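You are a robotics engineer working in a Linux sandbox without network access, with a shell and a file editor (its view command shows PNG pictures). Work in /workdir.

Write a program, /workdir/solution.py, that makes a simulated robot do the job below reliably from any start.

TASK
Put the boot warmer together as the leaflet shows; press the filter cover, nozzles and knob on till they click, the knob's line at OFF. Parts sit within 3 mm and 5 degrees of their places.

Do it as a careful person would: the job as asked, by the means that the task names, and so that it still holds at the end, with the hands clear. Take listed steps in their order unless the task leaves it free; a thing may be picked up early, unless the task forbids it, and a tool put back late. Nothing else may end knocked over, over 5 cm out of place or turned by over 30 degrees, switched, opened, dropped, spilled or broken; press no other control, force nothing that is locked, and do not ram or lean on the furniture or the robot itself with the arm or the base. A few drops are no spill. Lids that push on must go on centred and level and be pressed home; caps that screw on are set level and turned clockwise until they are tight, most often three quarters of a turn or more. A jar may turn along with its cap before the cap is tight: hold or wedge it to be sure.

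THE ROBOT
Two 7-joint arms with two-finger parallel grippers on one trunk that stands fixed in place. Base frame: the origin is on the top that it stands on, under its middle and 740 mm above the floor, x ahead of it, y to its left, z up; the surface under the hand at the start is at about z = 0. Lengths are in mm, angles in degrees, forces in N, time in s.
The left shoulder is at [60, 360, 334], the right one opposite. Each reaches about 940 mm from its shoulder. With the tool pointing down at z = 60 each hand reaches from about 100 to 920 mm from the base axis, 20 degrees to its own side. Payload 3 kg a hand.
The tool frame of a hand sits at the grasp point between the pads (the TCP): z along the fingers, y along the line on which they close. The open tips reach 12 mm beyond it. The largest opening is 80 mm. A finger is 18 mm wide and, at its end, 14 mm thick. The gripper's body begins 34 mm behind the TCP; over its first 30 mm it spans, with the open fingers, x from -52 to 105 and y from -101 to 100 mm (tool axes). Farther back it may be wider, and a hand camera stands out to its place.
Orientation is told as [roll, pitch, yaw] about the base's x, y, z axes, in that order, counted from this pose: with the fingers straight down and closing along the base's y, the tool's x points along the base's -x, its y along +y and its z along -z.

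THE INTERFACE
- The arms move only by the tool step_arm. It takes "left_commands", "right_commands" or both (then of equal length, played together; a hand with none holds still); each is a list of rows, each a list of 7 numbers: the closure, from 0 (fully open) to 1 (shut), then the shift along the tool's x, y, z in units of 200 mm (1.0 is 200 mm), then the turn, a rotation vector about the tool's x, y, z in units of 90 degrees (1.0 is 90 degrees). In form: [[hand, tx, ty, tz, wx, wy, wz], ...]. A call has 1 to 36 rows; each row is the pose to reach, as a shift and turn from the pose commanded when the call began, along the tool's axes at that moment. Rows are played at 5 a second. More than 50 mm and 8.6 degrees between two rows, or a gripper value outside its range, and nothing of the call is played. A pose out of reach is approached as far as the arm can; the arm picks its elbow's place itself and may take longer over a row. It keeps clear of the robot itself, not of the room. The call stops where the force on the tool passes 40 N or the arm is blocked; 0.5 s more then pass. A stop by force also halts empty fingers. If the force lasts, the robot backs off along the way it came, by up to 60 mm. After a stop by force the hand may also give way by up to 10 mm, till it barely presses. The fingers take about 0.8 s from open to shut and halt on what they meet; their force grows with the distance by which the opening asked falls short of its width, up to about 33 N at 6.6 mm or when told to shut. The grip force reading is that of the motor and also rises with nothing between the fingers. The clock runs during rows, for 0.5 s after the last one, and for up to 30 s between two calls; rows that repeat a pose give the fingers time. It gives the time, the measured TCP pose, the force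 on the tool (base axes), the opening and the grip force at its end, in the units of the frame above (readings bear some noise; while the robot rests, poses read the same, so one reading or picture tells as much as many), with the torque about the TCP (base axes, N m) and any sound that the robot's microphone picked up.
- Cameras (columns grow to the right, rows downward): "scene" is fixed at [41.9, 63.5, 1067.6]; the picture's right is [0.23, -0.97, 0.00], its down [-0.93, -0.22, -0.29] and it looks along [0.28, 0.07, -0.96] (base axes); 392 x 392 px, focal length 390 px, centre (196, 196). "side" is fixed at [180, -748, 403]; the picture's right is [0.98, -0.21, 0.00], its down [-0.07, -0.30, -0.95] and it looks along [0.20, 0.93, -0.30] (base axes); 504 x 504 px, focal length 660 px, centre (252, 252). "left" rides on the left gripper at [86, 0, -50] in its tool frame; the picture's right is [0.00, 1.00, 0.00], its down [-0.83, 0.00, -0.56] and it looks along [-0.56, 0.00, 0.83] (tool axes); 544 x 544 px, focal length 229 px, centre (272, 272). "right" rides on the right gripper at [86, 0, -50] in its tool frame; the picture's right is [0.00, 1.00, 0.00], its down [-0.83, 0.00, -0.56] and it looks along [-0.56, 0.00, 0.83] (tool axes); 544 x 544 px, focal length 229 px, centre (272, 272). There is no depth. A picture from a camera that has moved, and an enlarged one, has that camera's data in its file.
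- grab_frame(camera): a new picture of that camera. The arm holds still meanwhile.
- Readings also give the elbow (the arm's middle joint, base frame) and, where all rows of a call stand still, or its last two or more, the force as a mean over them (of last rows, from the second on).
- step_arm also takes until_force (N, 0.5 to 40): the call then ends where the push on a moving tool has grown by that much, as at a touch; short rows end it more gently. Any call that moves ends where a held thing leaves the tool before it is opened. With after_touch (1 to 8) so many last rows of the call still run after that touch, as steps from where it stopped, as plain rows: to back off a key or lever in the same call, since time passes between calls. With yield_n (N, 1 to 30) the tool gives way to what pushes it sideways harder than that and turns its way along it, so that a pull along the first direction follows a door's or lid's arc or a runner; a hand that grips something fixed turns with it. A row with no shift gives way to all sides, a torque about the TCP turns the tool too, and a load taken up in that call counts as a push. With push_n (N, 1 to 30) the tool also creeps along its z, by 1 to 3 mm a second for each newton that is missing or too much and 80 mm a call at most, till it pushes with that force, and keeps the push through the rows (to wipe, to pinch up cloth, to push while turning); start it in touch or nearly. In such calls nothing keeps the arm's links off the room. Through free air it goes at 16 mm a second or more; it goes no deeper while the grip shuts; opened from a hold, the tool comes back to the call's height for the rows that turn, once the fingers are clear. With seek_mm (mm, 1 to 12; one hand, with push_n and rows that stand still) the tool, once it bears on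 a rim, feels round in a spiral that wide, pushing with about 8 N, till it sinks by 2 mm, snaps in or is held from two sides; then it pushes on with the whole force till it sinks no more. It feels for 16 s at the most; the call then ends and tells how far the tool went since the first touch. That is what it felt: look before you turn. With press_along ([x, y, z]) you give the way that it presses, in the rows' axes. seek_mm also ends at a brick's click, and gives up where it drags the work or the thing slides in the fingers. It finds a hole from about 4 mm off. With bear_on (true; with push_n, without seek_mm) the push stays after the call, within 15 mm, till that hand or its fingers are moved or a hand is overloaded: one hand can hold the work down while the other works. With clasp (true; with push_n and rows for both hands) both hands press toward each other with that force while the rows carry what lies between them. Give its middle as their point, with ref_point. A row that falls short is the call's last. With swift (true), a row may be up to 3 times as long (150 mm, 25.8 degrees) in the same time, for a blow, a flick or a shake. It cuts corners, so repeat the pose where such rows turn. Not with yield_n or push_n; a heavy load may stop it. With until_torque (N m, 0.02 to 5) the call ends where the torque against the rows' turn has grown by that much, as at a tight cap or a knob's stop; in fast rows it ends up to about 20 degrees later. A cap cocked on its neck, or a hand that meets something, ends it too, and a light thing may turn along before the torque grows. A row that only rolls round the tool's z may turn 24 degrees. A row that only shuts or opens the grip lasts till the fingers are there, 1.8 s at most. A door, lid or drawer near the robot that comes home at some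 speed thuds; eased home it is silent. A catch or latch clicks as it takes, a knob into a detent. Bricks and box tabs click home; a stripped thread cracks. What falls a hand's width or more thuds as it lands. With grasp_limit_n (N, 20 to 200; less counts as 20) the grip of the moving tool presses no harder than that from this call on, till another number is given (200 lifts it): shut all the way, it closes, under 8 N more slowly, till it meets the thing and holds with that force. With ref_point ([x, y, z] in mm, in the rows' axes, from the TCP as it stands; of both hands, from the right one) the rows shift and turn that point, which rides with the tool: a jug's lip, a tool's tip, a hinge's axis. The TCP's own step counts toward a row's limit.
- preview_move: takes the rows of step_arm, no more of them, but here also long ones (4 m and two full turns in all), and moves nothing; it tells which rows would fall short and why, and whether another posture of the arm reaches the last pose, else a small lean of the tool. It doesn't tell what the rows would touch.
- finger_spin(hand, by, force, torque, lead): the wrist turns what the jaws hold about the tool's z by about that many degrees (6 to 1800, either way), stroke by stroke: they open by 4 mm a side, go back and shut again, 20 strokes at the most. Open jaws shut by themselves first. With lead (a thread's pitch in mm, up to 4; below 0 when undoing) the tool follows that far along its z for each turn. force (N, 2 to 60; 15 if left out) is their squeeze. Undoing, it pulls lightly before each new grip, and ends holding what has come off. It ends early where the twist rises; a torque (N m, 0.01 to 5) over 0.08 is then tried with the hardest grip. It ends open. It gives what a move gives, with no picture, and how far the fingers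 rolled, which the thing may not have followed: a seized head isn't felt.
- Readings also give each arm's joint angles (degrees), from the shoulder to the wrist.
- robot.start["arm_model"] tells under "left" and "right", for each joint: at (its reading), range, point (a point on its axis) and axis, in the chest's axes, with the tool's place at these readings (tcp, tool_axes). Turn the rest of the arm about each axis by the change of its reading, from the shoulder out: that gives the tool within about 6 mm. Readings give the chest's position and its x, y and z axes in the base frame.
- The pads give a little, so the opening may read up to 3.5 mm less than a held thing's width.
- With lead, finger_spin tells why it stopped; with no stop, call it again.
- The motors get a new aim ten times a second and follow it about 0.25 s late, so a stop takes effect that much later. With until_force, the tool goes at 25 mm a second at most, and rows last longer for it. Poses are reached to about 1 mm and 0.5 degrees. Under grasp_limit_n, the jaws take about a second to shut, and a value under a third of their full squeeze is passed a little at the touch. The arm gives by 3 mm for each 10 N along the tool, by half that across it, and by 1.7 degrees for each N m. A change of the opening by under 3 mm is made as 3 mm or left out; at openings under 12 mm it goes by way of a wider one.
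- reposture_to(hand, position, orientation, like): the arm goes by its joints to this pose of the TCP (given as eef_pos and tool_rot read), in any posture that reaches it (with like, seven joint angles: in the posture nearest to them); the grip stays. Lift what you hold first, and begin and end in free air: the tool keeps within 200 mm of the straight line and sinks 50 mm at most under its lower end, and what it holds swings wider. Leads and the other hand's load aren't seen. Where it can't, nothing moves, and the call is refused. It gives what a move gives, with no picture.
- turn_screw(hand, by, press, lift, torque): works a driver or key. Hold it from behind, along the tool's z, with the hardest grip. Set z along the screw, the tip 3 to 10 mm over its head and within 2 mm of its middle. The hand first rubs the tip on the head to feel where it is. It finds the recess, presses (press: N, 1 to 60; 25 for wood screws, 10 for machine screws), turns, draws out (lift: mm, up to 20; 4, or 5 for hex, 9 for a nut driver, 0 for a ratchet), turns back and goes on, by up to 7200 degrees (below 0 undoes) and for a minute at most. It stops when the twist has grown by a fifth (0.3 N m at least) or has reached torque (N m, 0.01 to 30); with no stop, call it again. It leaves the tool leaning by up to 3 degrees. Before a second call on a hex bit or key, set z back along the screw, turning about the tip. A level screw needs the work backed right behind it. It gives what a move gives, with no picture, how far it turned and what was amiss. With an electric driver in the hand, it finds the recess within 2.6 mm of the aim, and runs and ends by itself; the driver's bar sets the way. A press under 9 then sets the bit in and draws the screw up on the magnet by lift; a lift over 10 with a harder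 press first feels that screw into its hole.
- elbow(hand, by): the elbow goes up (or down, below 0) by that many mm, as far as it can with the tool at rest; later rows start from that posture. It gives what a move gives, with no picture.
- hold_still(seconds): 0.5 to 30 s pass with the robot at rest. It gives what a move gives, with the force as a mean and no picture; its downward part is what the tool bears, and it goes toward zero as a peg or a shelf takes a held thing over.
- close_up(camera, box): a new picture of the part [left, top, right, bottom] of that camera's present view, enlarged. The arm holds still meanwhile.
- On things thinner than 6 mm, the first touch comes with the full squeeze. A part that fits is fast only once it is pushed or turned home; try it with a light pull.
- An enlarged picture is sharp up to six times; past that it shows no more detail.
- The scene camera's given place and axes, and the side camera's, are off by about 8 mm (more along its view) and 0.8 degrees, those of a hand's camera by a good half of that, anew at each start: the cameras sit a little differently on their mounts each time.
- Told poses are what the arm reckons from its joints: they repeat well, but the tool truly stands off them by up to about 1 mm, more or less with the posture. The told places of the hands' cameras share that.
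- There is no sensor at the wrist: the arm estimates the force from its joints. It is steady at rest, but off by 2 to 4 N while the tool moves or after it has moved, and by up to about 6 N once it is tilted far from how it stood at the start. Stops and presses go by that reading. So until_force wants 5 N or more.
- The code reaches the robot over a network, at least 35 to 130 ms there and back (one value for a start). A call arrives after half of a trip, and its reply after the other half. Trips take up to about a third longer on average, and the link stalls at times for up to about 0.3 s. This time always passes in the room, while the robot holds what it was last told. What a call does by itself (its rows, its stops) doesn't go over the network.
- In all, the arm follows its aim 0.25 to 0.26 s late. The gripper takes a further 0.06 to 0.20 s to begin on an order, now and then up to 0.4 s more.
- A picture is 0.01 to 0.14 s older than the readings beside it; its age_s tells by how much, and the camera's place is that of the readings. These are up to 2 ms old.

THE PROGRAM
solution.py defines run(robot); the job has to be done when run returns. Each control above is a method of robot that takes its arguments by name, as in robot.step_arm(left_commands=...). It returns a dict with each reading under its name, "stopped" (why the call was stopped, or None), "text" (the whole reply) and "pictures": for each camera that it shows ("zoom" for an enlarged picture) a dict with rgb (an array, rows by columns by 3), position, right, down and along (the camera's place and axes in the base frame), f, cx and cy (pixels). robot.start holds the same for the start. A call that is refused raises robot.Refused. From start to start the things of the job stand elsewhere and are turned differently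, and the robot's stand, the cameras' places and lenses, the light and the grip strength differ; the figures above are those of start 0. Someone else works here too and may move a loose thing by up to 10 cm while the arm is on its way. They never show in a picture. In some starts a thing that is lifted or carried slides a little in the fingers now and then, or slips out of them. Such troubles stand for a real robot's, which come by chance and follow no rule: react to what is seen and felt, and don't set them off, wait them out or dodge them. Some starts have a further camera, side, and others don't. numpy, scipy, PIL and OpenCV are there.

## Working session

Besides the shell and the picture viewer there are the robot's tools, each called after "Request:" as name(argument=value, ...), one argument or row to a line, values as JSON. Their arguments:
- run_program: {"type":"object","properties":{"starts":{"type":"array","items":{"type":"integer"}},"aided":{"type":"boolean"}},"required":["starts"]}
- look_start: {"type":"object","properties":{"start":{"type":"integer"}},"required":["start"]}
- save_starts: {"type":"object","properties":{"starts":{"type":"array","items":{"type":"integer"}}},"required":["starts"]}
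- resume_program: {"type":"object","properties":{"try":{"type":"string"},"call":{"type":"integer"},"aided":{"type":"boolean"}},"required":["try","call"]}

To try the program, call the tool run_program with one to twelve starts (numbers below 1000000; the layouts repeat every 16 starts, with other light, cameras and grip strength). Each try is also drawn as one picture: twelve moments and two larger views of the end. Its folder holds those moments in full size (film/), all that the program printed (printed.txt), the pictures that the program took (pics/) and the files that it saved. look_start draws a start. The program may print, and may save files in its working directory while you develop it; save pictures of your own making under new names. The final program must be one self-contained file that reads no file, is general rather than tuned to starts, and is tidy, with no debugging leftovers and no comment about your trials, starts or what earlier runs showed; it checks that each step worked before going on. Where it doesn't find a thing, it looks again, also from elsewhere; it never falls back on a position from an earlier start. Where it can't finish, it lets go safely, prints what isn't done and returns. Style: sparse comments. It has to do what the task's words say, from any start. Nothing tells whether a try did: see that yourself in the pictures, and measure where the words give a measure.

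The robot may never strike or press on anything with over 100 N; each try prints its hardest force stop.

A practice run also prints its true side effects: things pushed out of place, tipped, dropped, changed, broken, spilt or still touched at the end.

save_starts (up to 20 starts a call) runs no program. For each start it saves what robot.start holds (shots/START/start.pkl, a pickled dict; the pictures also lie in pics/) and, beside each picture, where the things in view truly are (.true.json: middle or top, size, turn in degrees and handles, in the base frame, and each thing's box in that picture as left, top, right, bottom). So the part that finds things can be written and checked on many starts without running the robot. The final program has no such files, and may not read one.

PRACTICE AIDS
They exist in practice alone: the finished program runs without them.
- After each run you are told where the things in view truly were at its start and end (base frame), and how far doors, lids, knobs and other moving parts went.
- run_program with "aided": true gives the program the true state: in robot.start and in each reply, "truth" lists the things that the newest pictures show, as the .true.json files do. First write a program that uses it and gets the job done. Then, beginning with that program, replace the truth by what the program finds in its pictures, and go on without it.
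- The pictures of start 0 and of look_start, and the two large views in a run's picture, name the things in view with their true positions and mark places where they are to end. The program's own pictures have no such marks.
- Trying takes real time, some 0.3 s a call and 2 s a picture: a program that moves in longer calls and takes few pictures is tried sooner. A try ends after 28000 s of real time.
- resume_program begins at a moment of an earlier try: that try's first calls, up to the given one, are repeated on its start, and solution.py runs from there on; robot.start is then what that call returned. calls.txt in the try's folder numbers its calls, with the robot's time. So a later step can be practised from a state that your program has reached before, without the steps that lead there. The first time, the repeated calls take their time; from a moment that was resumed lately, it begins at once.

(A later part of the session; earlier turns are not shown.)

```bash
cd /workdir && cat build.sh && wc -l src/*.py
```

```text
#!/bin/bash
# build.sh [extra.py] : concatenates the sources (and an experiment) into solution.py
cd /workdir; cat src/*.py "$@" > solution.py; python3 -m py_compile solution.py
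   104 src/a_geometry.py
   103 src/b_arm.py
   126 src/c_things.py
   507 src/d_plan.py
   555 src/e_vision.py
   152 src/f_robot.py
   448 src/g_task.py
  1995 total
```

```bash
cd /workdir && cat src/a_geometry.py src/b_arm.py src/c_things.py
```

```text
"""Assembles the boot warmer in the leaflet's order, with both arms and their hand cameras."""
import contextlib
import copy
import functools
import itertools

import cv2
import numpy as np
from scipy.ndimage import gaussian_filter1d
from scipy.sparse.csgraph import dijkstra
from scipy.spatial.transform import Rotation

X, Y, Z = np.eye(3)
TOOL_DOWN = np.diag([-1.0, 1.0, -1.0])
HANDS = ("left", "right")


# ---------------------------------------------------------------- geometry

def unit(v):
    v = np.asarray(v, float)
    return v / np.maximum(np.linalg.norm(v, axis=-1, keepdims=True), 1e-9)


def turn(axis, degrees):
    return Rotation.from_rotvec(np.multiply.outer(degrees, axis), degrees=True).as_matrix()


def pose(p=(0, 0, 0), R=np.eye(3)):
    T = np.eye(4)
    T[:3, :3], T[:3, 3] = R, p
    return T


def shifted(T, by):
    T = T.copy()
    T[..., :3, 3] += by
    return T


def place(T, points):
    return np.asarray(points, float) @ np.swapaxes(T[..., :3, :3], -1, -2) + T[..., None, :3, 3]


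def gap_between(A, B):
    angle = Rotation.from_matrix(A[:3, :3].T @ B[:3, :3]).magnitude()
    return np.linalg.norm(A[:3, 3] - B[:3, 3]), np.degrees(angle)


def ring(r, z, n=36):
    a = np.arange(n) * 2 * np.pi / n
    return np.stack([r * np.cos(a), r * np.sin(a), np.full(n, float(z))], 1)


def corners(low, high):
    return np.array(list(itertools.product(*zip(low, high))), float)


def skin(low, high, spacing):
    """Points over the surface of a box."""
    axes = [np.linspace(a, b, max(2, int(np.ceil((b - a) / spacing)) + 1)) for a, b in zip(low, high)]
    grid = np.stack(np.meshgrid(*axes), -1).reshape(-1, 3)
    return grid[((grid == low) | (grid == high)).any(1)]


class Solid:
    """A box, or a cylinder along its own z."""

    def __init__(self, low, high, round_=False, T=np.eye(4)):
        self.low, self.high, self.round = np.array(low, float), np.array(high, float), round_
        self.T, self.half = T, (self.high - self.low) / 2
        self.R = T[:3, :3]
        self.centre = T[:3, 3] + self.R @ (self.low + self.half)
        self.reach = np.linalg.norm(self.half)

    def at(self, T):
        return Solid(self.low, self.high, self.round, T @ self.T)

    def distance(self, points):
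        p = (points - self.centre) @ self.R
        if self.round:
            d = np.stack([np.hypot(p[..., 0], p[..., 1]) - self.half[0], abs(p[..., 2]) - self.half[2]], -1)
        else:
            d = abs(p) - self.half
        return np.linalg.norm(np.maximum(d, 0), axis=-1) + np.minimum(d.max(-1), 0)

    def entry(self, eye, rays, grow=0.0):
        """At which multiple of each ray from the eye the solid begins; infinite where it is missed."""
        o, d = (eye - self.centre) @ self.R, rays @ self.R
        d = np.where(abs(d) < 1e-9, 1e-9, d)
        half = self.half + grow
        t = np.stack([(-half - o) / d, (half - o) / d])
        enter, leave = t.min(0).max(-1), t.max(0).min(-1)
        if self.round:
            a, b = d[..., 0] ** 2 + d[..., 1] ** 2, d[..., :2] @ o[:2]
            root = np.sqrt(np.maximum(b * b - a * (o[:2] @ o[:2] - half[0] ** 2), 0))
            enter, leave = np.maximum(enter, (-b - root) / a), np.minimum(leave, (-b + root) / a)
        return np.where((enter < leave) & (leave > 0), enter, np.inf)


def cylinder(r, z0, z1, x=0.0, y=0.0):
    return Solid((x - r, y - r, z0), (x + r, y + r, z1), True)


# ---------------------------------------------------------------- the arms' shape and kinematics

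PALM = [Solid((-23, -101, -62), (23, 101, -33)), Solid((-32, -104, -104), (32, 104, -62)),
        Solid((-53, -24, -82), (-25, 24, -41)), Solid((72, -15, -83), (110, 15, -46)),
        Solid((30, -7, -110), (80, 7, -68)), Solid((-45, -100, -158), (45, 90, -104))]
PALM_POINTS = np.vstack([skin(s.low, s.high, 14 if s.high[2] > -50 else 22) for s in PALM])


def fingers(gap):
    sections = [(-6, 12, 0, 14, 9), (-16, -6, 6, 20, 10), (-34, -16, 11, 26, 11)]
    return [Solid((-w, min(s * (gap / 2 + a), s * (gap / 2 + b)), z0), (w, max(s * (gap / 2 + a), s * (gap / 2 + b)), z1))
            for z0, z1, a, b, w in sections for s in (-1, 1)]


def finger_points(gap):
    return np.vstack([skin(s.low, s.high, 9.5) for s in fingers(gap)])


class Chain:
    """Kinematics of one arm, for whole batches of postures, and spheres that cover its links."""

    def __init__(self, model, chest):
        self.rest = np.array(model["at"], float)
        self.low, self.high = np.array(model["range"], float).T
        self.points = place(chest, model["point"])
        self.axes = unit(np.array(model["axis"]) @ chest[:3, :3].T)
        tool = Rotation.from_matrix(np.array(model["tool_axes"]).T).as_matrix()
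        self.tool = chest @ pose(model["tcp"], tool)
        self.shoulder = self.points[0]
        cross = np.cross(np.eye(3), self.axes[:, None])
        self.skew, self.skew2 = cross, cross @ cross
        self.cover_links()

    def cover_links(self):
        shoulder, upper, elbow, wrist, flange = self.points[[0, 2, 3, 4, 6]]
        a2, a4, a6 = self.axes[[1, 3, 5]]
        up = unit(upper - shoulder)
        fore = self.axes[4] * np.sign(self.axes[4] @ (wrist - elbow))
        down = self.tool[:3, 2]
        neck = flange - down * ((flange - wrist) @ down)
        rods = [(0, shoulder - 200 * Z, shoulder, 60, 5), (1, shoulder - 72 * a2, shoulder + 72 * a2, 60, 4),
                (1, shoulder - 70 * Z - 35 * a2, shoulder - 70 * Z - 35 * a2, 62, 1),
                (2, shoulder + 70 * up + 35 * a2, shoulder + 260 * up, 62, 5),
                (3, elbow - 55 * a4, elbow + 55 * a4, 60, 3), (3, upper - 50 * up, elbow, 58, 3),
                (4, elbow, wrist - 300 * fore, 60, 3), (5, wrist - 280 * fore, wrist - 215 * fore, 60, 3),
                (5, wrist - 170 * fore + 55 * a6, wrist - 50 * fore + 85 * a6, 40, 5),
                (5, wrist + 5 * a6, wrist + 82 * a6, 52, 3), (6, wrist, neck, 54, 3),
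                (6, neck - 35 * down, neck + 62 * down, 50, 4)]
        self.link = np.concatenate([[rod[0]] * rod[4] for rod in rods])
        self.balls = np.vstack([np.linspace(a, b, n) for _, a, b, _, n in rods])
        self.radii = np.concatenate([[float(rod[3])] * rod[4] for rod in rods])
        hand = [(0, y, z, 40) for y in (-72, -25, 25, 72) for z in (-68, -122)]
        hand += [(91, 0, -64, 26), (55, 0, -85, 20), (-38, 0, -62, 30), (0, -42, -10, 28), (0, 42, -10, 28)]
        hand = np.array(hand, float)
        self.link = np.concatenate([self.link, [7] * len(hand)])
        self.balls = np.vstack([self.balls, place(self.tool, hand[:, :3])])
        self.radii = np.concatenate([self.radii, hand[:, 3]])

    def motions(self, q):
        """How each link has moved from rest: [..., 8, 4, 4]."""
        angle = np.radians(q - self.rest)[..., None, None]
        R = np.eye(3) + np.sin(angle) * self.skew + (1 - np.cos(angle)) * self.skew2
        step = np.zeros(R.shape[:-2] + (4, 4))
        step[..., :3, :3], step[..., 3, 3] = R, 1
        step[..., :3, 3] = self.points - (R @ self.points[..., None])[..., 0]
        out = [np.broadcast_to(np.eye(4), step.shape[:-3] + (4, 4))]
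        for j in range(7):
            out.append(out[-1] @ step[..., j, :, :])
        return np.stack(out, -3)

    def forward(self, q):
        return self.motions(q)[..., 7, :, :] @ self.tool

    def spheres(self, q):
        M = self.motions(q)[..., self.link, :, :]
        return (M[..., :3, :3] @ self.balls[..., None])[..., 0] + M[..., :3, 3]

    def solve(self, T, q, rounds=40, margin=3.0):
        """Moves the postures q [n, 7] by the least that brings the tool to T; also tells which arrived."""
        q, T = np.array(q, float), np.broadcast_to(T, (len(q), 4, 4))
        arrived, busy = np.zeros(len(q), bool), np.arange(len(q))
        for _ in range(rounds):
            M = self.motions(q[busy])
            now = M[:, 7] @ self.tool
            spin = Rotation.from_matrix(T[busy, :3, :3] @ now[:, :3, :3].transpose(0, 2, 1)).as_rotvec()
            error = np.hstack([(T[busy, :3, 3] - now[:, :3, 3]) / 300, spin])
            done = np.linalg.norm(error, axis=1) < 1e-3
            arrived[busy[done]] = True
            busy, M, now, error = busy[~done], M[~done, :7], now[~done], error[~done]
            if not len(busy):
                break
            axes = (M[..., :3, :3] @ self.axes[..., None])[..., 0]
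            points = (M[..., :3, :3] @ self.points[..., None])[..., 0] + M[..., :3, 3]
            Jt = np.concatenate([np.cross(axes, now[:, None, :3, 3] - points) / 300, axes], -1)
            stuck = (q[busy] <= self.low + margin) | (q[busy] >= self.high - margin)
            Jt = Jt * np.where(stuck, 0.3, 1.0)[..., None]
            step = Jt @ np.linalg.solve(Jt.transpose(0, 2, 1) @ Jt + 2e-3 * np.eye(6), error[..., None])
            step = np.degrees(step[..., 0]) * np.where(stuck, 0.3, 1.0)
            step /= np.maximum(abs(step).max(1, keepdims=True) / 25, 1)
            q[busy] = np.clip(q[busy] + step, self.low + margin, self.high - margin)
        return q, arrived


# ---------------------------------------------------------------- the things on the table

class Kind:
    """The shape of a sort of thing. Its frame has the origin under its middle and z up, as it is fitted."""

    def __init__(self, name, colour, pieces, solids, grips=(), spins=1, soft=False, marks=()):
        self.name, self.colour, self.solids, self.soft = name, colour, solids, soft
        self.pieces = pieces    # convex sets of points that together give its outline
        self.grips = grips      # where the pads may take it: a height on its axis, and how far the tips pass that
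        self.spins = spins      # how many turns about z fit its place equally well
        self.marks = marks      # edges on it: a colour (None for light), points, ways into that colour, and normals
        points = np.vstack(pieces)
        self.size = points.max(0) - points.min(0)
        self.height = self.size[2]
        self.middle = (points.max(0) + points.min(0)) / 2
        self.round = solids[0].round
        self.shell = np.vstack([np.vstack([ring(s.half[0], z, 10) for z in np.linspace(0, self.height, 3 + int(self.height / 20))])
                                if s.round else skin(s.low, s.high, 20) for s in solids[:1]])

    def resting(self, R):
        """The pose in which it lies on z = 0 over the origin, turned by R."""
        points = np.vstack(self.pieces) @ R.T
        middle = R @ self.middle
        return pose((-middle[0], -middle[1], -points[:, 2].min()), R)


def turned(name, colour, *profiles, **more):
    pieces = [np.vstack([ring(r, z, 48) for r, z in profile]) for profile in profiles]
    points = np.vstack(pieces)
    return Kind(name, colour, pieces, [cylinder(points[:, 0].max(), 0, points[:, 2].max())], **more)


def tube(name, colour, h):
    out = ring(1, 0, 96)
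    up = 0 * out + Z
    marks = [(None, BORE * out + h * Z, out, up), (None, BORE * out, out, -up),
             ("teal", 16 * out[::2] + 25 * Z, up[::2], out[::2]), ("teal", 16 * out[::2] + 29 * Z, -up[::2], out[::2])]
    return turned(name, colour, [(14.5, 0), (16, 1.5), (16, h - 1.5), (14.5, h)], spins=24, marks=marks,
                  grips=((h - 19, 9), (h - 12, 4), (h / 2, 9), (h / 2, 4)))


def base_rims():
    points, ways = [], []
    circles = [(xy, r, z) for xy in SOCKETS for r, z in ((-20.9, 86), (16.4, 84.4))]
    for xy, r, z in circles + [(WELL, 23.1, 75.5), (WELL, -25.9, 75.5), (SHAFT, -2.3, 73.3)]:
        way = ring(1, 0, 48 if abs(r) > 5 else 16)
        points.append(abs(r) * way + (*xy, z))
        ways.append(np.sign(r) * way)
    for xy, (a, b, sign), side in itertools.product(SLOTS, ((20.7, 9.7, 1), (24.4, 13.4, -1)), (-1, 1)):
        for way, middle, along, count in ((Y, b * Y, 0.85 * a * X, 14), (X, a * X, 0.7 * b * Y, 7)):
            points.append((*xy, 78) + side * middle + np.linspace(-along, along, count))
            ways.append(np.tile(sign * side * way, (count, 1)))
    return None, np.vstack(points), np.vstack(ways), 0 * np.vstack(ways) + Z


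BORE = 13.6
FILTER = turned("air filter", "blue", [(21.5, 0), (22.5, 1), (22.5, 23), (21.5, 24)],
                grips=((20, 4.5), (12, 8)), spins=24, soft=True)
COVER = turned("filter cover", "white", [(29.5, 0), (29.5, 28)], grips=((18, 9), (22, 5)), spins=24)
KNOB = turned("timer knob", "red", [(15, 0), (15, 18.5), (13.5, 20)], grips=((14, 9), (16, 5), (10, 7)))
NOZZLE = turned("nozzle", "teal", [(20, 0), (20, 14)],
                [(20, 14), (22, 17), (22, 28), (17.5, 38), (15, 40), (0.5, 42)],
                grips=((22.5, 9), (24.5, 4.5)), spins=24)
LONG_TUBE, SHORT_TUBE = tube("long tube", "dark", 160), tube("short tube", "white", 100)
CARTRIDGE = Kind("charcoal cartridge", "orange", [corners((-20, -9, 0), (20, 9, 42))],
                 [Solid((-20, -9, 0), (20, 9, 42))], grips=((32, 9), (37, 5), (21, 5)), spins=2)
TUBES = (LONG_TUBE, SHORT_TUBE)
KIT = {FILTER: 1, COVER: 1, CARTRIDGE: 2, KNOB: 1, LONG_TUBE: 2, SHORT_TUBE: 2, NOZZLE: 4}

DECK = 60.0
SOCKETS = [(x, 42.0) for x in (-135.0, -45.0, 45.0, 135.0)]
SLOTS = [(-72.0, -40.0), (72.0, -40.0)]
WELL, SHAFT = (0.0, -40.0), (132.0, -40.0)
BASE = Kind("warmer base", "dark",
            [np.vstack([ring(r, z, 16) + (x, y, 0) for x in (-160, 160) for y in (-75, 75) for r, z in ((1, 0), (5, 3), (5, 57), (4, 59), (2, 60))])]
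            + [np.vstack([ring(21, z) + (*xy, 0) for z in (DECK, 86)]) for xy in SOCKETS],
            [Solid((-165, -80, 0), (165, 80, DECK)), cylinder(26, DECK, 76, *WELL), cylinder(3, DECK, 74, *SHAFT)]
            + [cylinder(21, DECK, 86, *xy) for xy in SOCKETS]
            + [Solid((x - 24.5, y - 13.5, DECK), (x + 24.5, y + 13.5, 78)) for x, y in SLOTS], marks=[base_rims()])
COLLAR = turned("socket", "dark", [(21, 0), (21, 26)], grips=((14, 9),))
BOARD = Kind("peg board", "brown", [corners((-62.5, -62.5, 0), (62.5, 62.5, 16))],
             [Solid((-62.5, -62.5, 0), (62.5, 62.5, 16))]
             + [cylinder(12, 16, 36, x, y) for x in (-35, 35) for y in (-35, 35)])
LEAN = pose(R=turn(X, -28))
LEAFLET = Kind("leaflet", "white", [place(LEAN, corners((-210, 0, 0), (210, 1, 300)))],
               [Solid((-210, 0, 0), (210, 60, 300), T=LEAN)])

TABLE = Solid((-400, -1500, -100), (1200, 1500, 0))
FIXTURES = [TABLE, Solid((735, -1500, 0), (900, 1500, 1500)), cylinder(46, 0, 105),
            Solid((-100, -30, 90), (62, 30, 135)), Solid((-250, -25, 135), (22, 25, 1100))]
UNSEEN = [Solid((-60, -1500, 0), (735, 1500, 180)), Solid((420, -1500, 0), (735, 1500, 285))]


class Thing:
    def __init__(self, kind, T):
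        self.kind, self.T, self.fitted = kind, T, False

    @property
    def solids(self):
        return [s.at(self.T) for s in self.kind.solids]

    @property
    def middle(self):
        return place(self.T, self.kind.middle)[0]

    @property
    def upright(self):
        return self.T[2, 2] > 0.9


class Step:
    """One part of the leaflet: where it goes on the base, and how far it slides to get there."""

    def __init__(self, kind, xy, z, depth, clicks=False):
        self.kind, self.seat, self.depth, self.clicks = kind, pose((*xy, z)), depth, clicks
        self.tried, self.part = False, None


def leaflet_steps():
    tubes = [LONG_TUBE, LONG_TUBE, SHORT_TUBE, SHORT_TUBE]
    return ([Step(FILTER, WELL, 62, 14), Step(COVER, WELL, 62, 24, True)]
            + [Step(CARTRIDGE, xy, 62, 16) for xy in SLOTS] + [Step(KNOB, SHAFT, 63, 11, True)]
            + [Step(kind, xy, 62, 24) for kind, xy in zip(tubes, SOCKETS)]
            + [Step(NOZZLE, xy, 48 + kind.height, 14, True) for kind, xy in zip(tubes[::-1], SOCKETS[::-1])])
```

```bash
cd /workdir && cat src/d_plan.py | head -270
```

```text
# ---------------------------------------------------------------- planning

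FAR = 60.0
PLAY = 14.0         # the jaws open this much wider than the part
STAND_OFF = 55.0    # the hand looks from this far above before it goes for a part
HOVER = 28.0        # a part is looked at this far above the rim that takes it
SLIDE, SLIDE_TURN = 46.0, 15.0      # the base may be slid and turned this far to make room for a hand
SWINGS = (0, -22, 22, -45, 45, -70, 70)
PARKED = {"left": np.array([40, -55, 0, 80, 0, 115, -45.0]), "right": np.array([0, -55, 0, 80, 0, 115, -45.0])}


def other_hand(hand):
    return HANDS[hand == "left"]


def cheapest(choices):
    return min(filter(None, choices), key=lambda choice: choice.cost, default=None)


def room(points, solids, radii=0.0):
    """The least distance from each set of points [n, m, 3] to the solids."""
    centre = points.mean(1)
    spread = (np.linalg.norm(points - centre[:, None], axis=2) + radii).max(1)
    least = np.full(len(points), FAR)
    for solid in solids:
        near = solid.distance(centre) < spread + FAR
        if near.any():
            least[near] = np.minimum(least[near], (solid.distance(points[near]) - radii).min(1))
    return least


def sphere_gaps(a, ra, b, rb):
    square = (a * a).sum(-1)[..., None] + (b * b).sum(-1)[..., None, :] - 2 * a @ np.swapaxes(b, -1, -2)
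    return np.sqrt(np.maximum(square, 0)) - np.asarray(ra)[..., None] - rb


def hand_room(T, gap, solids):
    """Spare distance around the hand at the poses T."""
    return np.minimum(room(place(T, PALM_POINTS), solids) - 4, room(place(T, finger_points(gap)), solids) - 1.5)


def dragged(T, handle, shift):
    """Where the base comes to lie when a point of it is drawn along: its friction lets it turn as it slides."""
    step, gyration = shift * (1, 1, 0) / 6, 99.0 ** 2
    for count in range(6):
        lever = (handle + count * step - T[:3, 3]) * (1, 1, 0)
        move = (gyration * step + lever * (lever @ step)) / (gyration + lever @ lever)
        T = pose(T[:3, 3] + move, turn(Z, np.degrees(np.cross(lever, move)[2] / gyration)) @ T[:3, :3])
    return T


class Grasp:
    """The tool's pose in the frame of a part: spun round its axis, then tilted about the closing line."""

    def __init__(self, kind, grip, spin, tilt):
        R = turn(Z, spin) @ TOOL_DOWN @ turn(Y, tilt)
        self.T = pose(grip[0] * Z - (12 - grip[1]) * R[:, 2], R)
        self.grip, self.spin, self.tilt = grip, spin, tilt
        self.width = kind.size[0] if kind.round else abs(R[:, 1]) @ kind.size
        self.gap = min(self.width + PLAY, 79.0)

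    def as_held(self, grip, spin):
        """This grasp as it has turned out, spun on round the part's axis."""
        grasp = copy.copy(self)
        grasp.T, grasp.spin = pose(R=turn(Z, spin)) @ np.linalg.inv(grip), self.spin + spin
        return grasp


@functools.lru_cache(None)
def grasp_families(kind):
    """Grasps that differ only in their spin, with a handicap for each family; the best come first."""
    families = []
    tilts = [*range(-165, 181, 15), -7.5, 7.5, 22.5, 37.5, 52.5]
    for (rank, grip), tilt in itertools.product(enumerate(kind.grips), tilts):
        for offset in (0,) if kind.round else (0, 90):
            grasps = [Grasp(kind, grip, spin, tilt) for spin in range(offset, 360, 15 if kind.round else 180)]
            if room(place(grasps[0].T[None], PALM_POINTS), kind.solids)[0] > 4:
                poor_view = 4 * (tilt < -15) + (tilt < 0) + 2 * (45 < tilt < 75)
                families.append((abs(tilt) / 15 + poor_view + 2 * rank + offset / 30 + 3 * (tilt % 15 > 0), grasps))
    return sorted(families, key=lambda family: family[0])


class Option:
    """A way for one hand to be at a part: its posture there, and the one above from which it comes."""

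    def __init__(self, hand, grasp, q, q_above, cost):
        self.hand, self.grasp, self.q, self.q_above, self.cost = hand, grasp, q, q_above, cost


class Transfer:
    def __init__(self, part, goal, pick, put, cost):
        self.part, self.goal, self.pick, self.put, self.cost = part, goal, pick, put, cost
        self.spin = pose(R=turn(Z, put.grasp.spin - pick.grasp.spin)) if put else None
        self.stroke = None      # of a tube that serves as a rake: the part that it pushes on from the goal, and how far


class Planner:
    def __init__(self, start):
        chest = pose(start["chest position"], np.array(start["chest axes"]).T)
        self.chains = {h: Chain(start["arm_model"][h], chest) for h in HANDS}
        self.q = {h: np.array(start[h + "_joint angles"], float) for h in HANDS}
        self.things = []
        self.base = self.home = None
        self.unseen = list(UNSEEN)
        self.bare_table = np.zeros((0, 3))
        self.shunned = []       # hands and poses of grasps that have gone wrong
        self.stuck = []         # things for which the present search has found no move
        self.random = np.random.default_rng(0)
        self.fixtures = list(FIXTURES)
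        self.trunk = np.array([(*chain.shoulder[:2], z) for chain in self.chains.values() for z in (30, 70, 110, 150)])
        for chain in self.chains.values():
            x, y = chain.shoulder[:2]
            self.fixtures += [cylinder(74, 0, 85, x, y), cylinder(64, 85, 140, x, y),
                              Solid((x - 155, y - 96, 0), (x + 5, y + 96, 95))]

    def obstacles(self, without=()):
        return self.fixtures + self.unseen + [s for t in self.things if t not in without for s in t.solids]

    def loose(self, kind=None):
        return [t for t in self.things if t.kind in KIT and not t.fitted and kind in (None, t.kind)]

    def arm_room(self, hand, q, solids, other_q=None, load=None):
        """Spare distance of the links from the room, from the other arm and from each other."""
        chain, other = self.chains[hand], self.chains[other_hand(hand)]
        balls, radii, link = chain.spheres(q), chain.radii, chain.link
        moving = (link >= 2) & (link < 7)
        spare = room(balls[:, moving], solids, radii[moving]) - 6
        others = other.spheres(PARKED[other_hand(hand)] if other_q is None else other_q)
        spare = np.minimum(spare, sphere_gaps(balls, radii, others, other.radii).min((1, 2)) - 16)
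        spare = np.minimum(spare, sphere_gaps(balls[:, link == 7], radii[link == 7], self.trunk, 102).min((1, 2)))
        for outer, inner in (((link >= 5) & (radii < 60), link <= 2),
                             (link == 7, (link <= 5) & (radii > 39) & (radii != 52))):
            gaps = sphere_gaps(balls[:, outer], radii[outer], balls[:, inner], radii[inner])
            spare = np.minimum(spare, gaps.min((1, 2)) - 4)
        if load is not None:
            points = place(chain.forward(q), load)
            own = sphere_gaps(points, 0.0, balls[:, link <= 5], radii[link <= 5]).min((1, 2))
            theirs = sphere_gaps(points, 0.0, others, other.radii).min((1, 2))
            spare = np.minimum.reduce([spare, own, theirs, room(points, solids)])
        return spare

    def clearance(self, hand, q, gap, solids, other_q=None, load=None):
        spare = self.arm_room(hand, q, solids, other_q, load)
        return np.minimum(spare, hand_room(self.chains[hand].forward(q), gap, solids))

    def postures(self, hand, T):
        """Postures with the elbow swung this way and that for each pose in T, and which of them reach it."""
        chain, count = self.chains[hand], len(SWINGS)
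        wrist = T[:, :3, 3] - 207 * T[:, :3, 2] - chain.shoulder
        sign = np.sign(chain.axes[0, 2])
        q = np.tile([(swing, 25, -swing, 125, swing / 2, 55, -45.0) for swing in SWINGS], (len(T), 1))
        q[:, 0] += np.repeat(sign * np.degrees(np.arctan2(wrist[:, 1], wrist[:, 0])), count)
        T = np.repeat(T, count, 0)
        local = np.einsum("nij,ni->nj", chain.forward(q)[:, :3, :3], T[:, :3, 0])
        q[:, 6] += sign * np.degrees(np.arctan2(local[:, 1], local[:, 0]))
        q, arrived = chain.solve(T, np.clip(q, chain.low + 8, chain.high - 8))
        return q.reshape(-1, count, 7), arrived.reshape(-1, count)

    def strain(self, hand, q):
        """How awkward the postures are, and how far from the present one."""
        chain = self.chains[hand]
        edge = np.minimum(q - chain.low, chain.high - q)
        return ((np.maximum(16 - edge, 0) ** 2).sum(-1) / 50 + np.maximum(45 - q[..., 3], 0) / 5
                + (abs(q[..., 2]) + abs(q[..., 4])) / 70 + np.maximum(abs(q[..., 4]) - 100, 0) / 4
                + abs(q - self.q[hand]).max(-1) / 150)

    def reach(self, hand, T, handicap=0.0, gap=80.0):
        """The easiest clear posture for any of the poses T, or None."""
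        solids = self.obstacles()
        q, ok = self.postures(hand, T)
        cost, q = (self.strain(hand, q) + np.reshape(handicap, (-1, 1)))[ok], q[ok]
        clear = self.clearance(hand, q, gap, solids) > 12 if len(q) else ok
        return q[clear][cost[clear].argmin()] if clear.any() else None

    def options(self, hand, kind, T_part, grasps, solids, rise=STAND_OFF):
        """The best way to come down on the part with each of the grasps."""
        chain, gap = self.chains[hand], grasps[0].gap
        T = T_part @ np.array([g.T for g in grasps])
        lean = np.degrees(np.arccos(np.clip(-T[:, 2, 2], -1, 1)))
        allowed = (lean < (92 if kind in TUBES else 62)) & (abs(T[:, 2, 1]) < 0.2)
        for shunned_hand, T_shunned in self.shunned:
            allowed &= (shunned_hand != hand) | (abs(T - T_shunned) * (60, 60, 60, 1) > 12).any((1, 2))
        keep, spare = np.flatnonzero(allowed), np.full(len(T), FAR)
        for part in (0, 0.35, 0.7, 1):
            if len(keep):
                near = [s for s in solids if s is not TABLE or part > 0]
                spare[keep] = np.minimum(spare[keep], hand_room(shifted(T[keep], part * rise * Z), gap, near))
                keep = keep[spare[keep] > 0]
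        if len(keep):
            pinching = room(place(T[keep], finger_points(grasps[0].width)), solids)
            keep = keep[(hand_room(T[keep], gap, [TABLE]) > 0) & (pinching > -3)]
        if not len(keep):
            return []
        q, ok = self.postures(hand, T[keep])
        index, q = np.repeat(keep, q.shape[1])[ok.ravel()], q[ok]
        if not len(q):
            return []
        above, ok = chain.solve(shifted(T[index], rise * Z), q, 12)
        ok &= abs(above - q).max(1) < 0.35 * rise + 6
        links = np.minimum(self.arm_room(hand, q, solids), self.arm_room(hand, above, solids))
        lever = np.linalg.norm((T[index, :3, 3] - place(T_part, kind.middle))[:, :2], axis=1)
        cost = (np.maximum(self.strain(hand, q), self.strain(hand, above)) + np.maximum(24 - links, 0) / 5
                + np.maximum(18 - spare[index], 0) / 3 + (lean[index] / 25) ** 1.5 + 20 * abs(T[index, 2, 1])
                + np.maximum(lever - 25, 0) / 2.5)
        best = {index[i]: Option(hand, grasps[index[i]], q[i], above[i], cost[i])
                for i in np.argsort(-cost) if ok[i] and links[i] > 0}
        return list(best.values())

    def transfer(self, part, goal, rise, spins, fitting=False, shift=None):
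        """The cheapest way to take the part from where it is to the goal, and on by the shift; None if there is none."""
        kind, solids, best = part.kind, self.obstacles((part,)), None
        for handicap, grasps in grasp_families(kind):
            if best and handicap + 3 >= best.cost:
                break
            if fitting and not -15 <= grasps[0].tilt <= 90:
                continue
            for hand in HANDS:
                picks = self.options(hand, kind, part.T, grasps, solids)
                puts = self.options(hand, kind, goal, grasps, solids, rise) if picks else []
                puts = [put for put in puts if shift is None or self.glides(put, shift, solids)]
                for pick, put in itertools.product(picks, puts):
                    cost = handicap + pick.cost + put.cost + abs(pick.q - put.q).max() / 120
                    if (put.grasp.spin - pick.grasp.spin) % (360 / spins) == 0 and (not best or cost < best.cost):
                        best = Transfer(part, goal, pick, put, cost)
        return best

    def in_the_way(self, part, T, rise=STAND_OFF, more=()):
        """The fewest loose things that keep the hands from the part at T; None if fixed ones do."""
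        loose = [t for t in self.loose() if t is not part]
        solids, best, lowest = self.obstacles((part, *loose)) + list(more), None, np.inf
        for handicap, grasps in grasp_families(part.kind):
            if best == [] or handicap + 3 >= lowest:
                break
            for hand in HANDS:
                for option in self.options(hand, part.kind, T, grasps, solids, rise):
                    path = np.linspace(option.q, option.q_above, 4)
                    near = [t for t in loose if np.linalg.norm(t.middle - T[:3, 3]) < 330]
                    things = [t for t in near if self.clearance(hand, path, option.grasp.gap, t.solids).min() < 0]
                    cost = handicap + option.cost + 8 * len(things)
                    if cost < lowest:
                        best, lowest = things, cost
        return best

    def spots(self, part, avoid):
        """Bare places on the table where the part could wait, the roomiest first."""
        points = self.bare_table + 25 * Z
        spare = np.full(len(points), 125.0)
        for solid in self.obstacles((part,)):
            if solid is not TABLE:
                low = max(part.kind.height, solid.centre[2] + solid.half[2]) < 50
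                spare = np.minimum(spare, solid.distance(points) * (1.8 if low else 1))
        score = spare - 0.04 * np.linalg.norm(points - part.middle, axis=1) - 0.03 * abs(points[:, 0] - 400)
        for thing in avoid:
            score -= np.maximum(270 - np.linalg.norm(points - thing.middle, axis=1), 0)
        score[(spare < 45) | (np.linalg.norm(points - part.middle, axis=1) < 50)] = -np.inf
        while len(points) and np.isfinite(score.max()):
            best = score.argmax()
            yield self.bare_table[best]
            score[np.linalg.norm(points - points[best], axis=1) < 70] = -np.inf

    def set_aside(self, part, avoid):
        """A transfer that stands the part on a bare place away from the things to avoid, or None."""
        found = []
        for number, spot in enumerate(itertools.islice(self.spots(part, avoid), 8)):
            for spin in (0,) if part.kind.round else (0, 60, 120):
                transfer = self.transfer(part, pose(spot, self.base.T[:3, :3] @ turn(Z, spin)), STAND_OFF, 24)
                if transfer:
                    found.append((transfer.cost + 2 * number + spin / 60, transfer))
                    break
            if len(found) == 2:
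```

```bash
cd /workdir && cat src/d_plan.py | tail -n +271
```

```text
                break
        if found:
            return min(found, key=lambda entry: entry[0])[1]
        return None if part.upright else self.lay_aside(part, avoid)

    def lay_aside(self, part, avoid):
        """A transfer that lays the lying part where it can be stood up from, or None."""
        before, solids = part.T, [solid for solid in self.obstacles((part,)) if solid is not TABLE]
        for spot in itertools.islice(self.spots(part, avoid), 4):
            found = []
            for yaw in range(0, 360, 45):
                part.T = goal = shifted(part.kind.resting(turn(Z, yaw) @ before[:3, :3]), spot)
                clear = room(place(goal[None], part.kind.shell), solids)[0] > 25
                onward = clear and self.transfer(part, pose(spot), STAND_OFF, 24)
                part.T = before
                if transfer := onward and self.transfer(part, goal, STAND_OFF, 24):
                    found.append((transfer.cost + onward.cost, transfer))
            if found:
                return min(found, key=lambda entry: entry[0])[1]
        return None

    def onward(self, part, pick, grip, goal, rise, spins):
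        """The cheapest way to bring the part to the goal as it now sits in the hand, or None."""
        grasps = [pick.grasp.as_held(grip, spin) for spin in range(0, 360, 360 // spins)]
        puts = self.options(pick.hand, part.kind, goal, grasps, self.obstacles((part,)), rise)
        return cheapest(Transfer(part, goal, pick, put, put.cost) for put in puts)

    def put_away(self, part, pick, grip):
        """A transfer that stands the held part on a bare place, or None."""
        spots = itertools.islice(self.spots(part, ()), 20)
        found = filter(None, (self.onward(part, pick, grip, pose(spot), STAND_OFF, 24) for spot in spots))
        return cheapest(itertools.islice(found, 3))

    def glides(self, option, shift, solids):
        """Whether the hand can go on along the shift, and rise at its end."""
        chain, q = self.chains[option.hand], np.array([option.q, option.q_above])
        for _ in range(4):
            q, ok = chain.solve(shifted(chain.forward(q), shift / 4), q, 12)
            if not ok.all() or self.clearance(option.hand, q, option.grasp.gap, solids).min() < 3:
                return False
        return True

    def collar_grasp(self, collar, shift):
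        """The best way to hold a socket's collar all the way along the shift, or None."""
        grasps, solids = grasp_families(COLLAR)[0][1], self.obstacles((self.base,))
        return cheapest(option for hand in HANDS for option in self.options(hand, COLLAR, collar.T, grasps, self.obstacles())
                        if self.glides(option, shift, solids))

    def slide_base(self, part, waiting):
        """A slide of the base that lets a hand get at the part, or the move that has to come before it."""
        base, before, slides = self.base, self.base.T, []

        def strikes(goal, solids):
            now, then = room(place(np.array([before, goal]), BASE.shell), solids)
            return then < min(now - 1, 8)

        for xy, angle in itertools.product(SOCKETS, (0, -15, 15, -35, 35, -60, 60, 180, -150, 150)):
            collar, longest = Thing(COLLAR, before @ pose((*xy, DECK))), {}
            for shift in np.outer(range(8, 80, 3), turn(Z, angle) @ X):
                goal = dragged(before, collar.T[:3, 3], shift)
                struck = [t for t in self.things if t is not base and not t.fitted and strikes(goal, t.solids)]
                distance, spin = gap_between(goal, self.home)
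                if (distance > SLIDE or spin > SLIDE_TURN or strikes(goal, self.unseen)
                        or any(t.kind not in KIT or t in waiting for t in struck)):
                    break
                gain = BASE.solids[0].at(goal).distance(part.middle) - 6 * len(struck)
                longest[len(struck)] = gain, collar, shift, goal, struck
            slides += longest.values()
        for gain, collar, shift, goal, struck in sorted(slides, key=lambda slide: -slide[0])[:10]:
            base.T = goal
            frees = self.in_the_way(part, part.T) is not None
            base.T = before
            if frees and struck:
                if transfer := self.make_way(struck[0], (*waiting, part)):
                    return transfer
            elif frees and (option := self.collar_grasp(collar, shift)):
                return Transfer(collar, shifted(collar.T, shift), option, None, option.cost)
        return None

    def openness(self, points):
        """How much room an upright hand has at each of the points, on average over its turns."""
        T = np.array([pose(point, turn(Z, spin) @ TOOL_DOWN) for point in points for spin in range(0, 360, 30)])
        solids = self.obstacles(self.loose()) + [cylinder(118, 0, 250, *chain.shoulder[:2]) for chain in self.chains.values()]
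        return np.minimum(room(place(T, PALM_POINTS), solids), 15).reshape(len(points), -1).mean(1)

    def strokes(self, part):
        """Pushes that bring the part into the open, the best first: their shift, their start, and what they would strike."""
        shifts = np.array([[length * turn(Z, angle) @ X for length in (35, 70, 105, 140)] for angle in range(0, 360, 15)])
        gains = np.array([self.openness(part.middle + row) for row in shifts]) - 0.06 * np.linalg.norm(shifts, axis=2)
        fixed, done = [solid for solid in self.obstacles(self.loose()) if solid is not TABLE], set()
        for index in np.argsort(-gains, axis=None)[:(gains > self.openness([part.middle]) + 1).sum()]:
            direction, length = np.unravel_index(index, gains.shape)
            way = unit(shifts[direction, length])
            shift, behind = shifts[direction, length] + 7 * way, part.middle - np.outer(range(20, 130), way)
            foot = behind[(part.solids[0].distance(behind) > 23).argmax()] * (1, 1, 0) + 4 * Z
            lane = np.linspace(0 * shift, shift, 9)[:, None]
            pushed, pusher = place(part.T, part.kind.shell) + lane, SHORT_TUBE.shell + foot + lane

            def strikes(solids):
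                spare = room(pushed, solids)
                return spare.min() < min(spare[0] - 1, 12) or room(pusher, solids).min() < 6

            if direction not in done and not strikes(fixed) and np.linalg.norm(self.trunk - foot, axis=1).min() > 110:
                done.add(direction)
                yield shift, pose(foot), [thing for thing in self.loose() if thing is not part and strikes(thing.solids)]

    def rake(self, part, waiting):
        """A stroke with a tube that pushes the part into the open, or the move that has to come before it."""
        tubes = [t for t in self.loose(LONG_TUBE) + self.loose(SHORT_TUBE) if t.upright and t is not part]
        tool = next((tube for tube in tubes if self.in_the_way(tube, tube.T) == []), None)
        blockers = []
        for shift, start, struck in itertools.islice(self.strokes(part), 8 if tool else 0):
            struck = [thing for thing in struck if thing is not tool]
            if transfer := not struck and self.transfer(tool, start, STAND_OFF, 24, shift=shift):
                transfer.stroke = part, shift
                return transfer
            if not blockers and (near := self.in_the_way(tool, start)) is not None:
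                blockers = struck + near
        return self.clear_away(blockers, (*waiting, part))

    def clear_away(self, things, waiting):
        return next(filter(None, (self.make_way(thing, waiting) for thing in things)), None)

    def make_way(self, part, waiting=()):
        """A move that frees the part: of the part itself, of a thing in its way, of the base, or of a rake."""
        if len(waiting) > 3 or part in waiting or part in self.stuck:
            return None
        blockers = self.in_the_way(part, part.T)
        if blockers is None:
            transfer = self.slide_base(part, waiting)
        else:
            transfer = self.clear_away(blockers, (*waiting, part)) or self.set_aside(part, waiting)
        transfer = transfer or self.rake(part, waiting)
        if not transfer:
            self.stuck.append(part)
        return transfer

    def next_transfer(self, step, seat):
        """What to move next for this step: its part to the seat, or something out of the way."""
        parts, rise, self.stuck = self.loose(step.kind), step.depth + HOVER, []
        if step.kind in TUBES:
            fitted = Thing(step.kind, seat)
            for thing in self.loose():
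                near = np.linalg.norm((thing.middle - fitted.middle)[:2]) < 260
                if near and self.in_the_way(thing, thing.T, more=fitted.solids) is None:
                    if thing in parts:
                        parts = [thing]
                    elif transfer := self.make_way(thing, (fitted,)):
                        return transfer
        return (cheapest(self.transfer(part, seat, rise, step.kind.spins, True) for part in parts)
                or self.clear_away(self.in_the_way(parts[0], seat, rise) or [], (Thing(step.kind, seat),))
                or self.clear_away(parts, ()))


class Router:
    """Finds postures that lead an arm to the goal along straight, clear lines of its joints."""

    def __init__(self, plan, hand, goal, gap, held=None, grip=None):
        self.chain, self.random, self.ends = plan.chains[hand], plan.random, np.array([plan.q[hand], goal])
        self.spare = functools.partial(plan.clearance, hand, gap=gap, solids=plan.obstacles((held,)),
                                       other_q=plan.q[other_hand(hand)], load=place(grip, held.kind.shell) if held else None)
        self.end_room, self.end_tips = np.minimum(self.spare(self.ends), 18), self.chain.forward(self.ends)[:, :3, 3]

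    def passable(self, a, b):
        """Whether the line keeps clear; close to the route's ends it may be as tight as they are."""
        path = self.chain.spheres(np.linspace(a, b, 5))
        q = np.linspace(a, b, 3 + int(np.linalg.norm(np.diff(path, axis=0), axis=2).sum(0).max() / 14))
        away = np.linalg.norm(self.chain.forward(q)[:, None, :3, 3] - self.end_tips, axis=2)
        return (self.spare(q) >= np.minimum(18, (self.end_room - 1.5 + 0.1 * np.maximum(away - 25, 0)).min(1))).all()

    def trail(self, q):
        """Small steps from the posture toward more room, and upward."""
        steps = [q]
        while len(steps) < 16:
            tips = shifted(np.tile(self.chain.forward(steps[-1]), (40, 1, 1)), self.random.normal(0, 10, (40, 3)))
            tips[:, :3, :3] = tips[:, :3, :3] @ turn(Z, self.random.normal(0, 4, 40))
            trials = self.chain.solve(tips, steps[-1] + self.random.normal(0, 3, (40, 7)), 3, 5)[0]
            ranked = trials[np.argsort(-np.minimum(self.spare(trials), 24) - 0.15 * tips[:, 2, 3])]
            steps.append(next((trial for trial in ranked[:8] if self.passable(steps[-1], trial)), steps[-1]))
        return steps

    def detours(self, start, goal, scatter):
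        """Clear postures over the line from start to goal."""
        chain = self.chain
        rises = np.tile([30.0, 70, 120, 190, 280], 6)
        seeds = start + np.repeat([0, 0, 0.35, 0.65, 1, 1], 5)[:, None] * (goal - start)
        seeds = np.clip(seeds + scatter * self.random.normal(0, 8, seeds.shape), chain.low + 5, chain.high - 5)
        moves = rises[:, None] * (Z + np.repeat([0, 0.6, 0, 0, 0.6, 0], 5)[:, None] * X)
        moves += scatter * self.random.normal(0, 0.2, moves.shape) * (rises[:, None] + 30)
        q = chain.solve(shifted(chain.forward(seeds), moves), seeds, 20, 5)[0]
        return q[self.spare(q) > min(18, self.end_room.min() + 4)]

    def link(self, start, goal):
        """The shortest passable way through ever more detours, with its ends; None if there is none."""
        nodes, verdicts = np.array([start, goal]), {}
        for scatter in (0, 1, 2, 2, 3):
            nodes = np.vstack([nodes, self.detours(start, goal, scatter)])
            tips = self.chain.forward(nodes)[:, :3, 3]
            length = (20 + abs(nodes[:, None] - nodes).max(2) + np.linalg.norm(tips[:, None] - tips, axis=2) / 8
                      + (tips[:, None, 2] + tips[:, 2]) / 30)
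            for _ in range(120):
                for (i, j), good in verdicts.items():
                    if not good:
                        length[i, j] = length[j, i] = np.inf
                total, before = dijkstra(length, indices=1, return_predecessors=True)
                if np.isinf(total[0]):
                    break
                path = [0]
                while path[-1] != 1:
                    path.append(before[path[-1]])
                for edge in zip(path, path[1:]):
                    if edge not in verdicts:
                        verdicts[edge] = self.passable(*nodes[list(edge)])
                    if not verdicts[edge]:
                        break
                else:
                    return list(nodes[path])
        return None

    def shortened(self, path):
        kept = [0]
        while kept[-1] < len(path) - 1:
            farther = range(len(path) - 1, kept[-1] + 1, -1)
            kept.append(next((j for j in farther if self.passable(path[kept[-1]], path[j])), kept[-1] + 1))
        return [path[j] for j in kept]

    def route(self):
        """The postures from the present one to the goal, or None."""
        if path := list(self.ends) if self.passable(*self.ends) else self.link(*self.ends):
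            return path
        for _ in range(4):
            out, back = map(self.trail, self.ends)
            if middle := self.link(out[-1], back[-1]):
                return self.shortened(out + middle[1:-1] + back[::-1])
        return None
```

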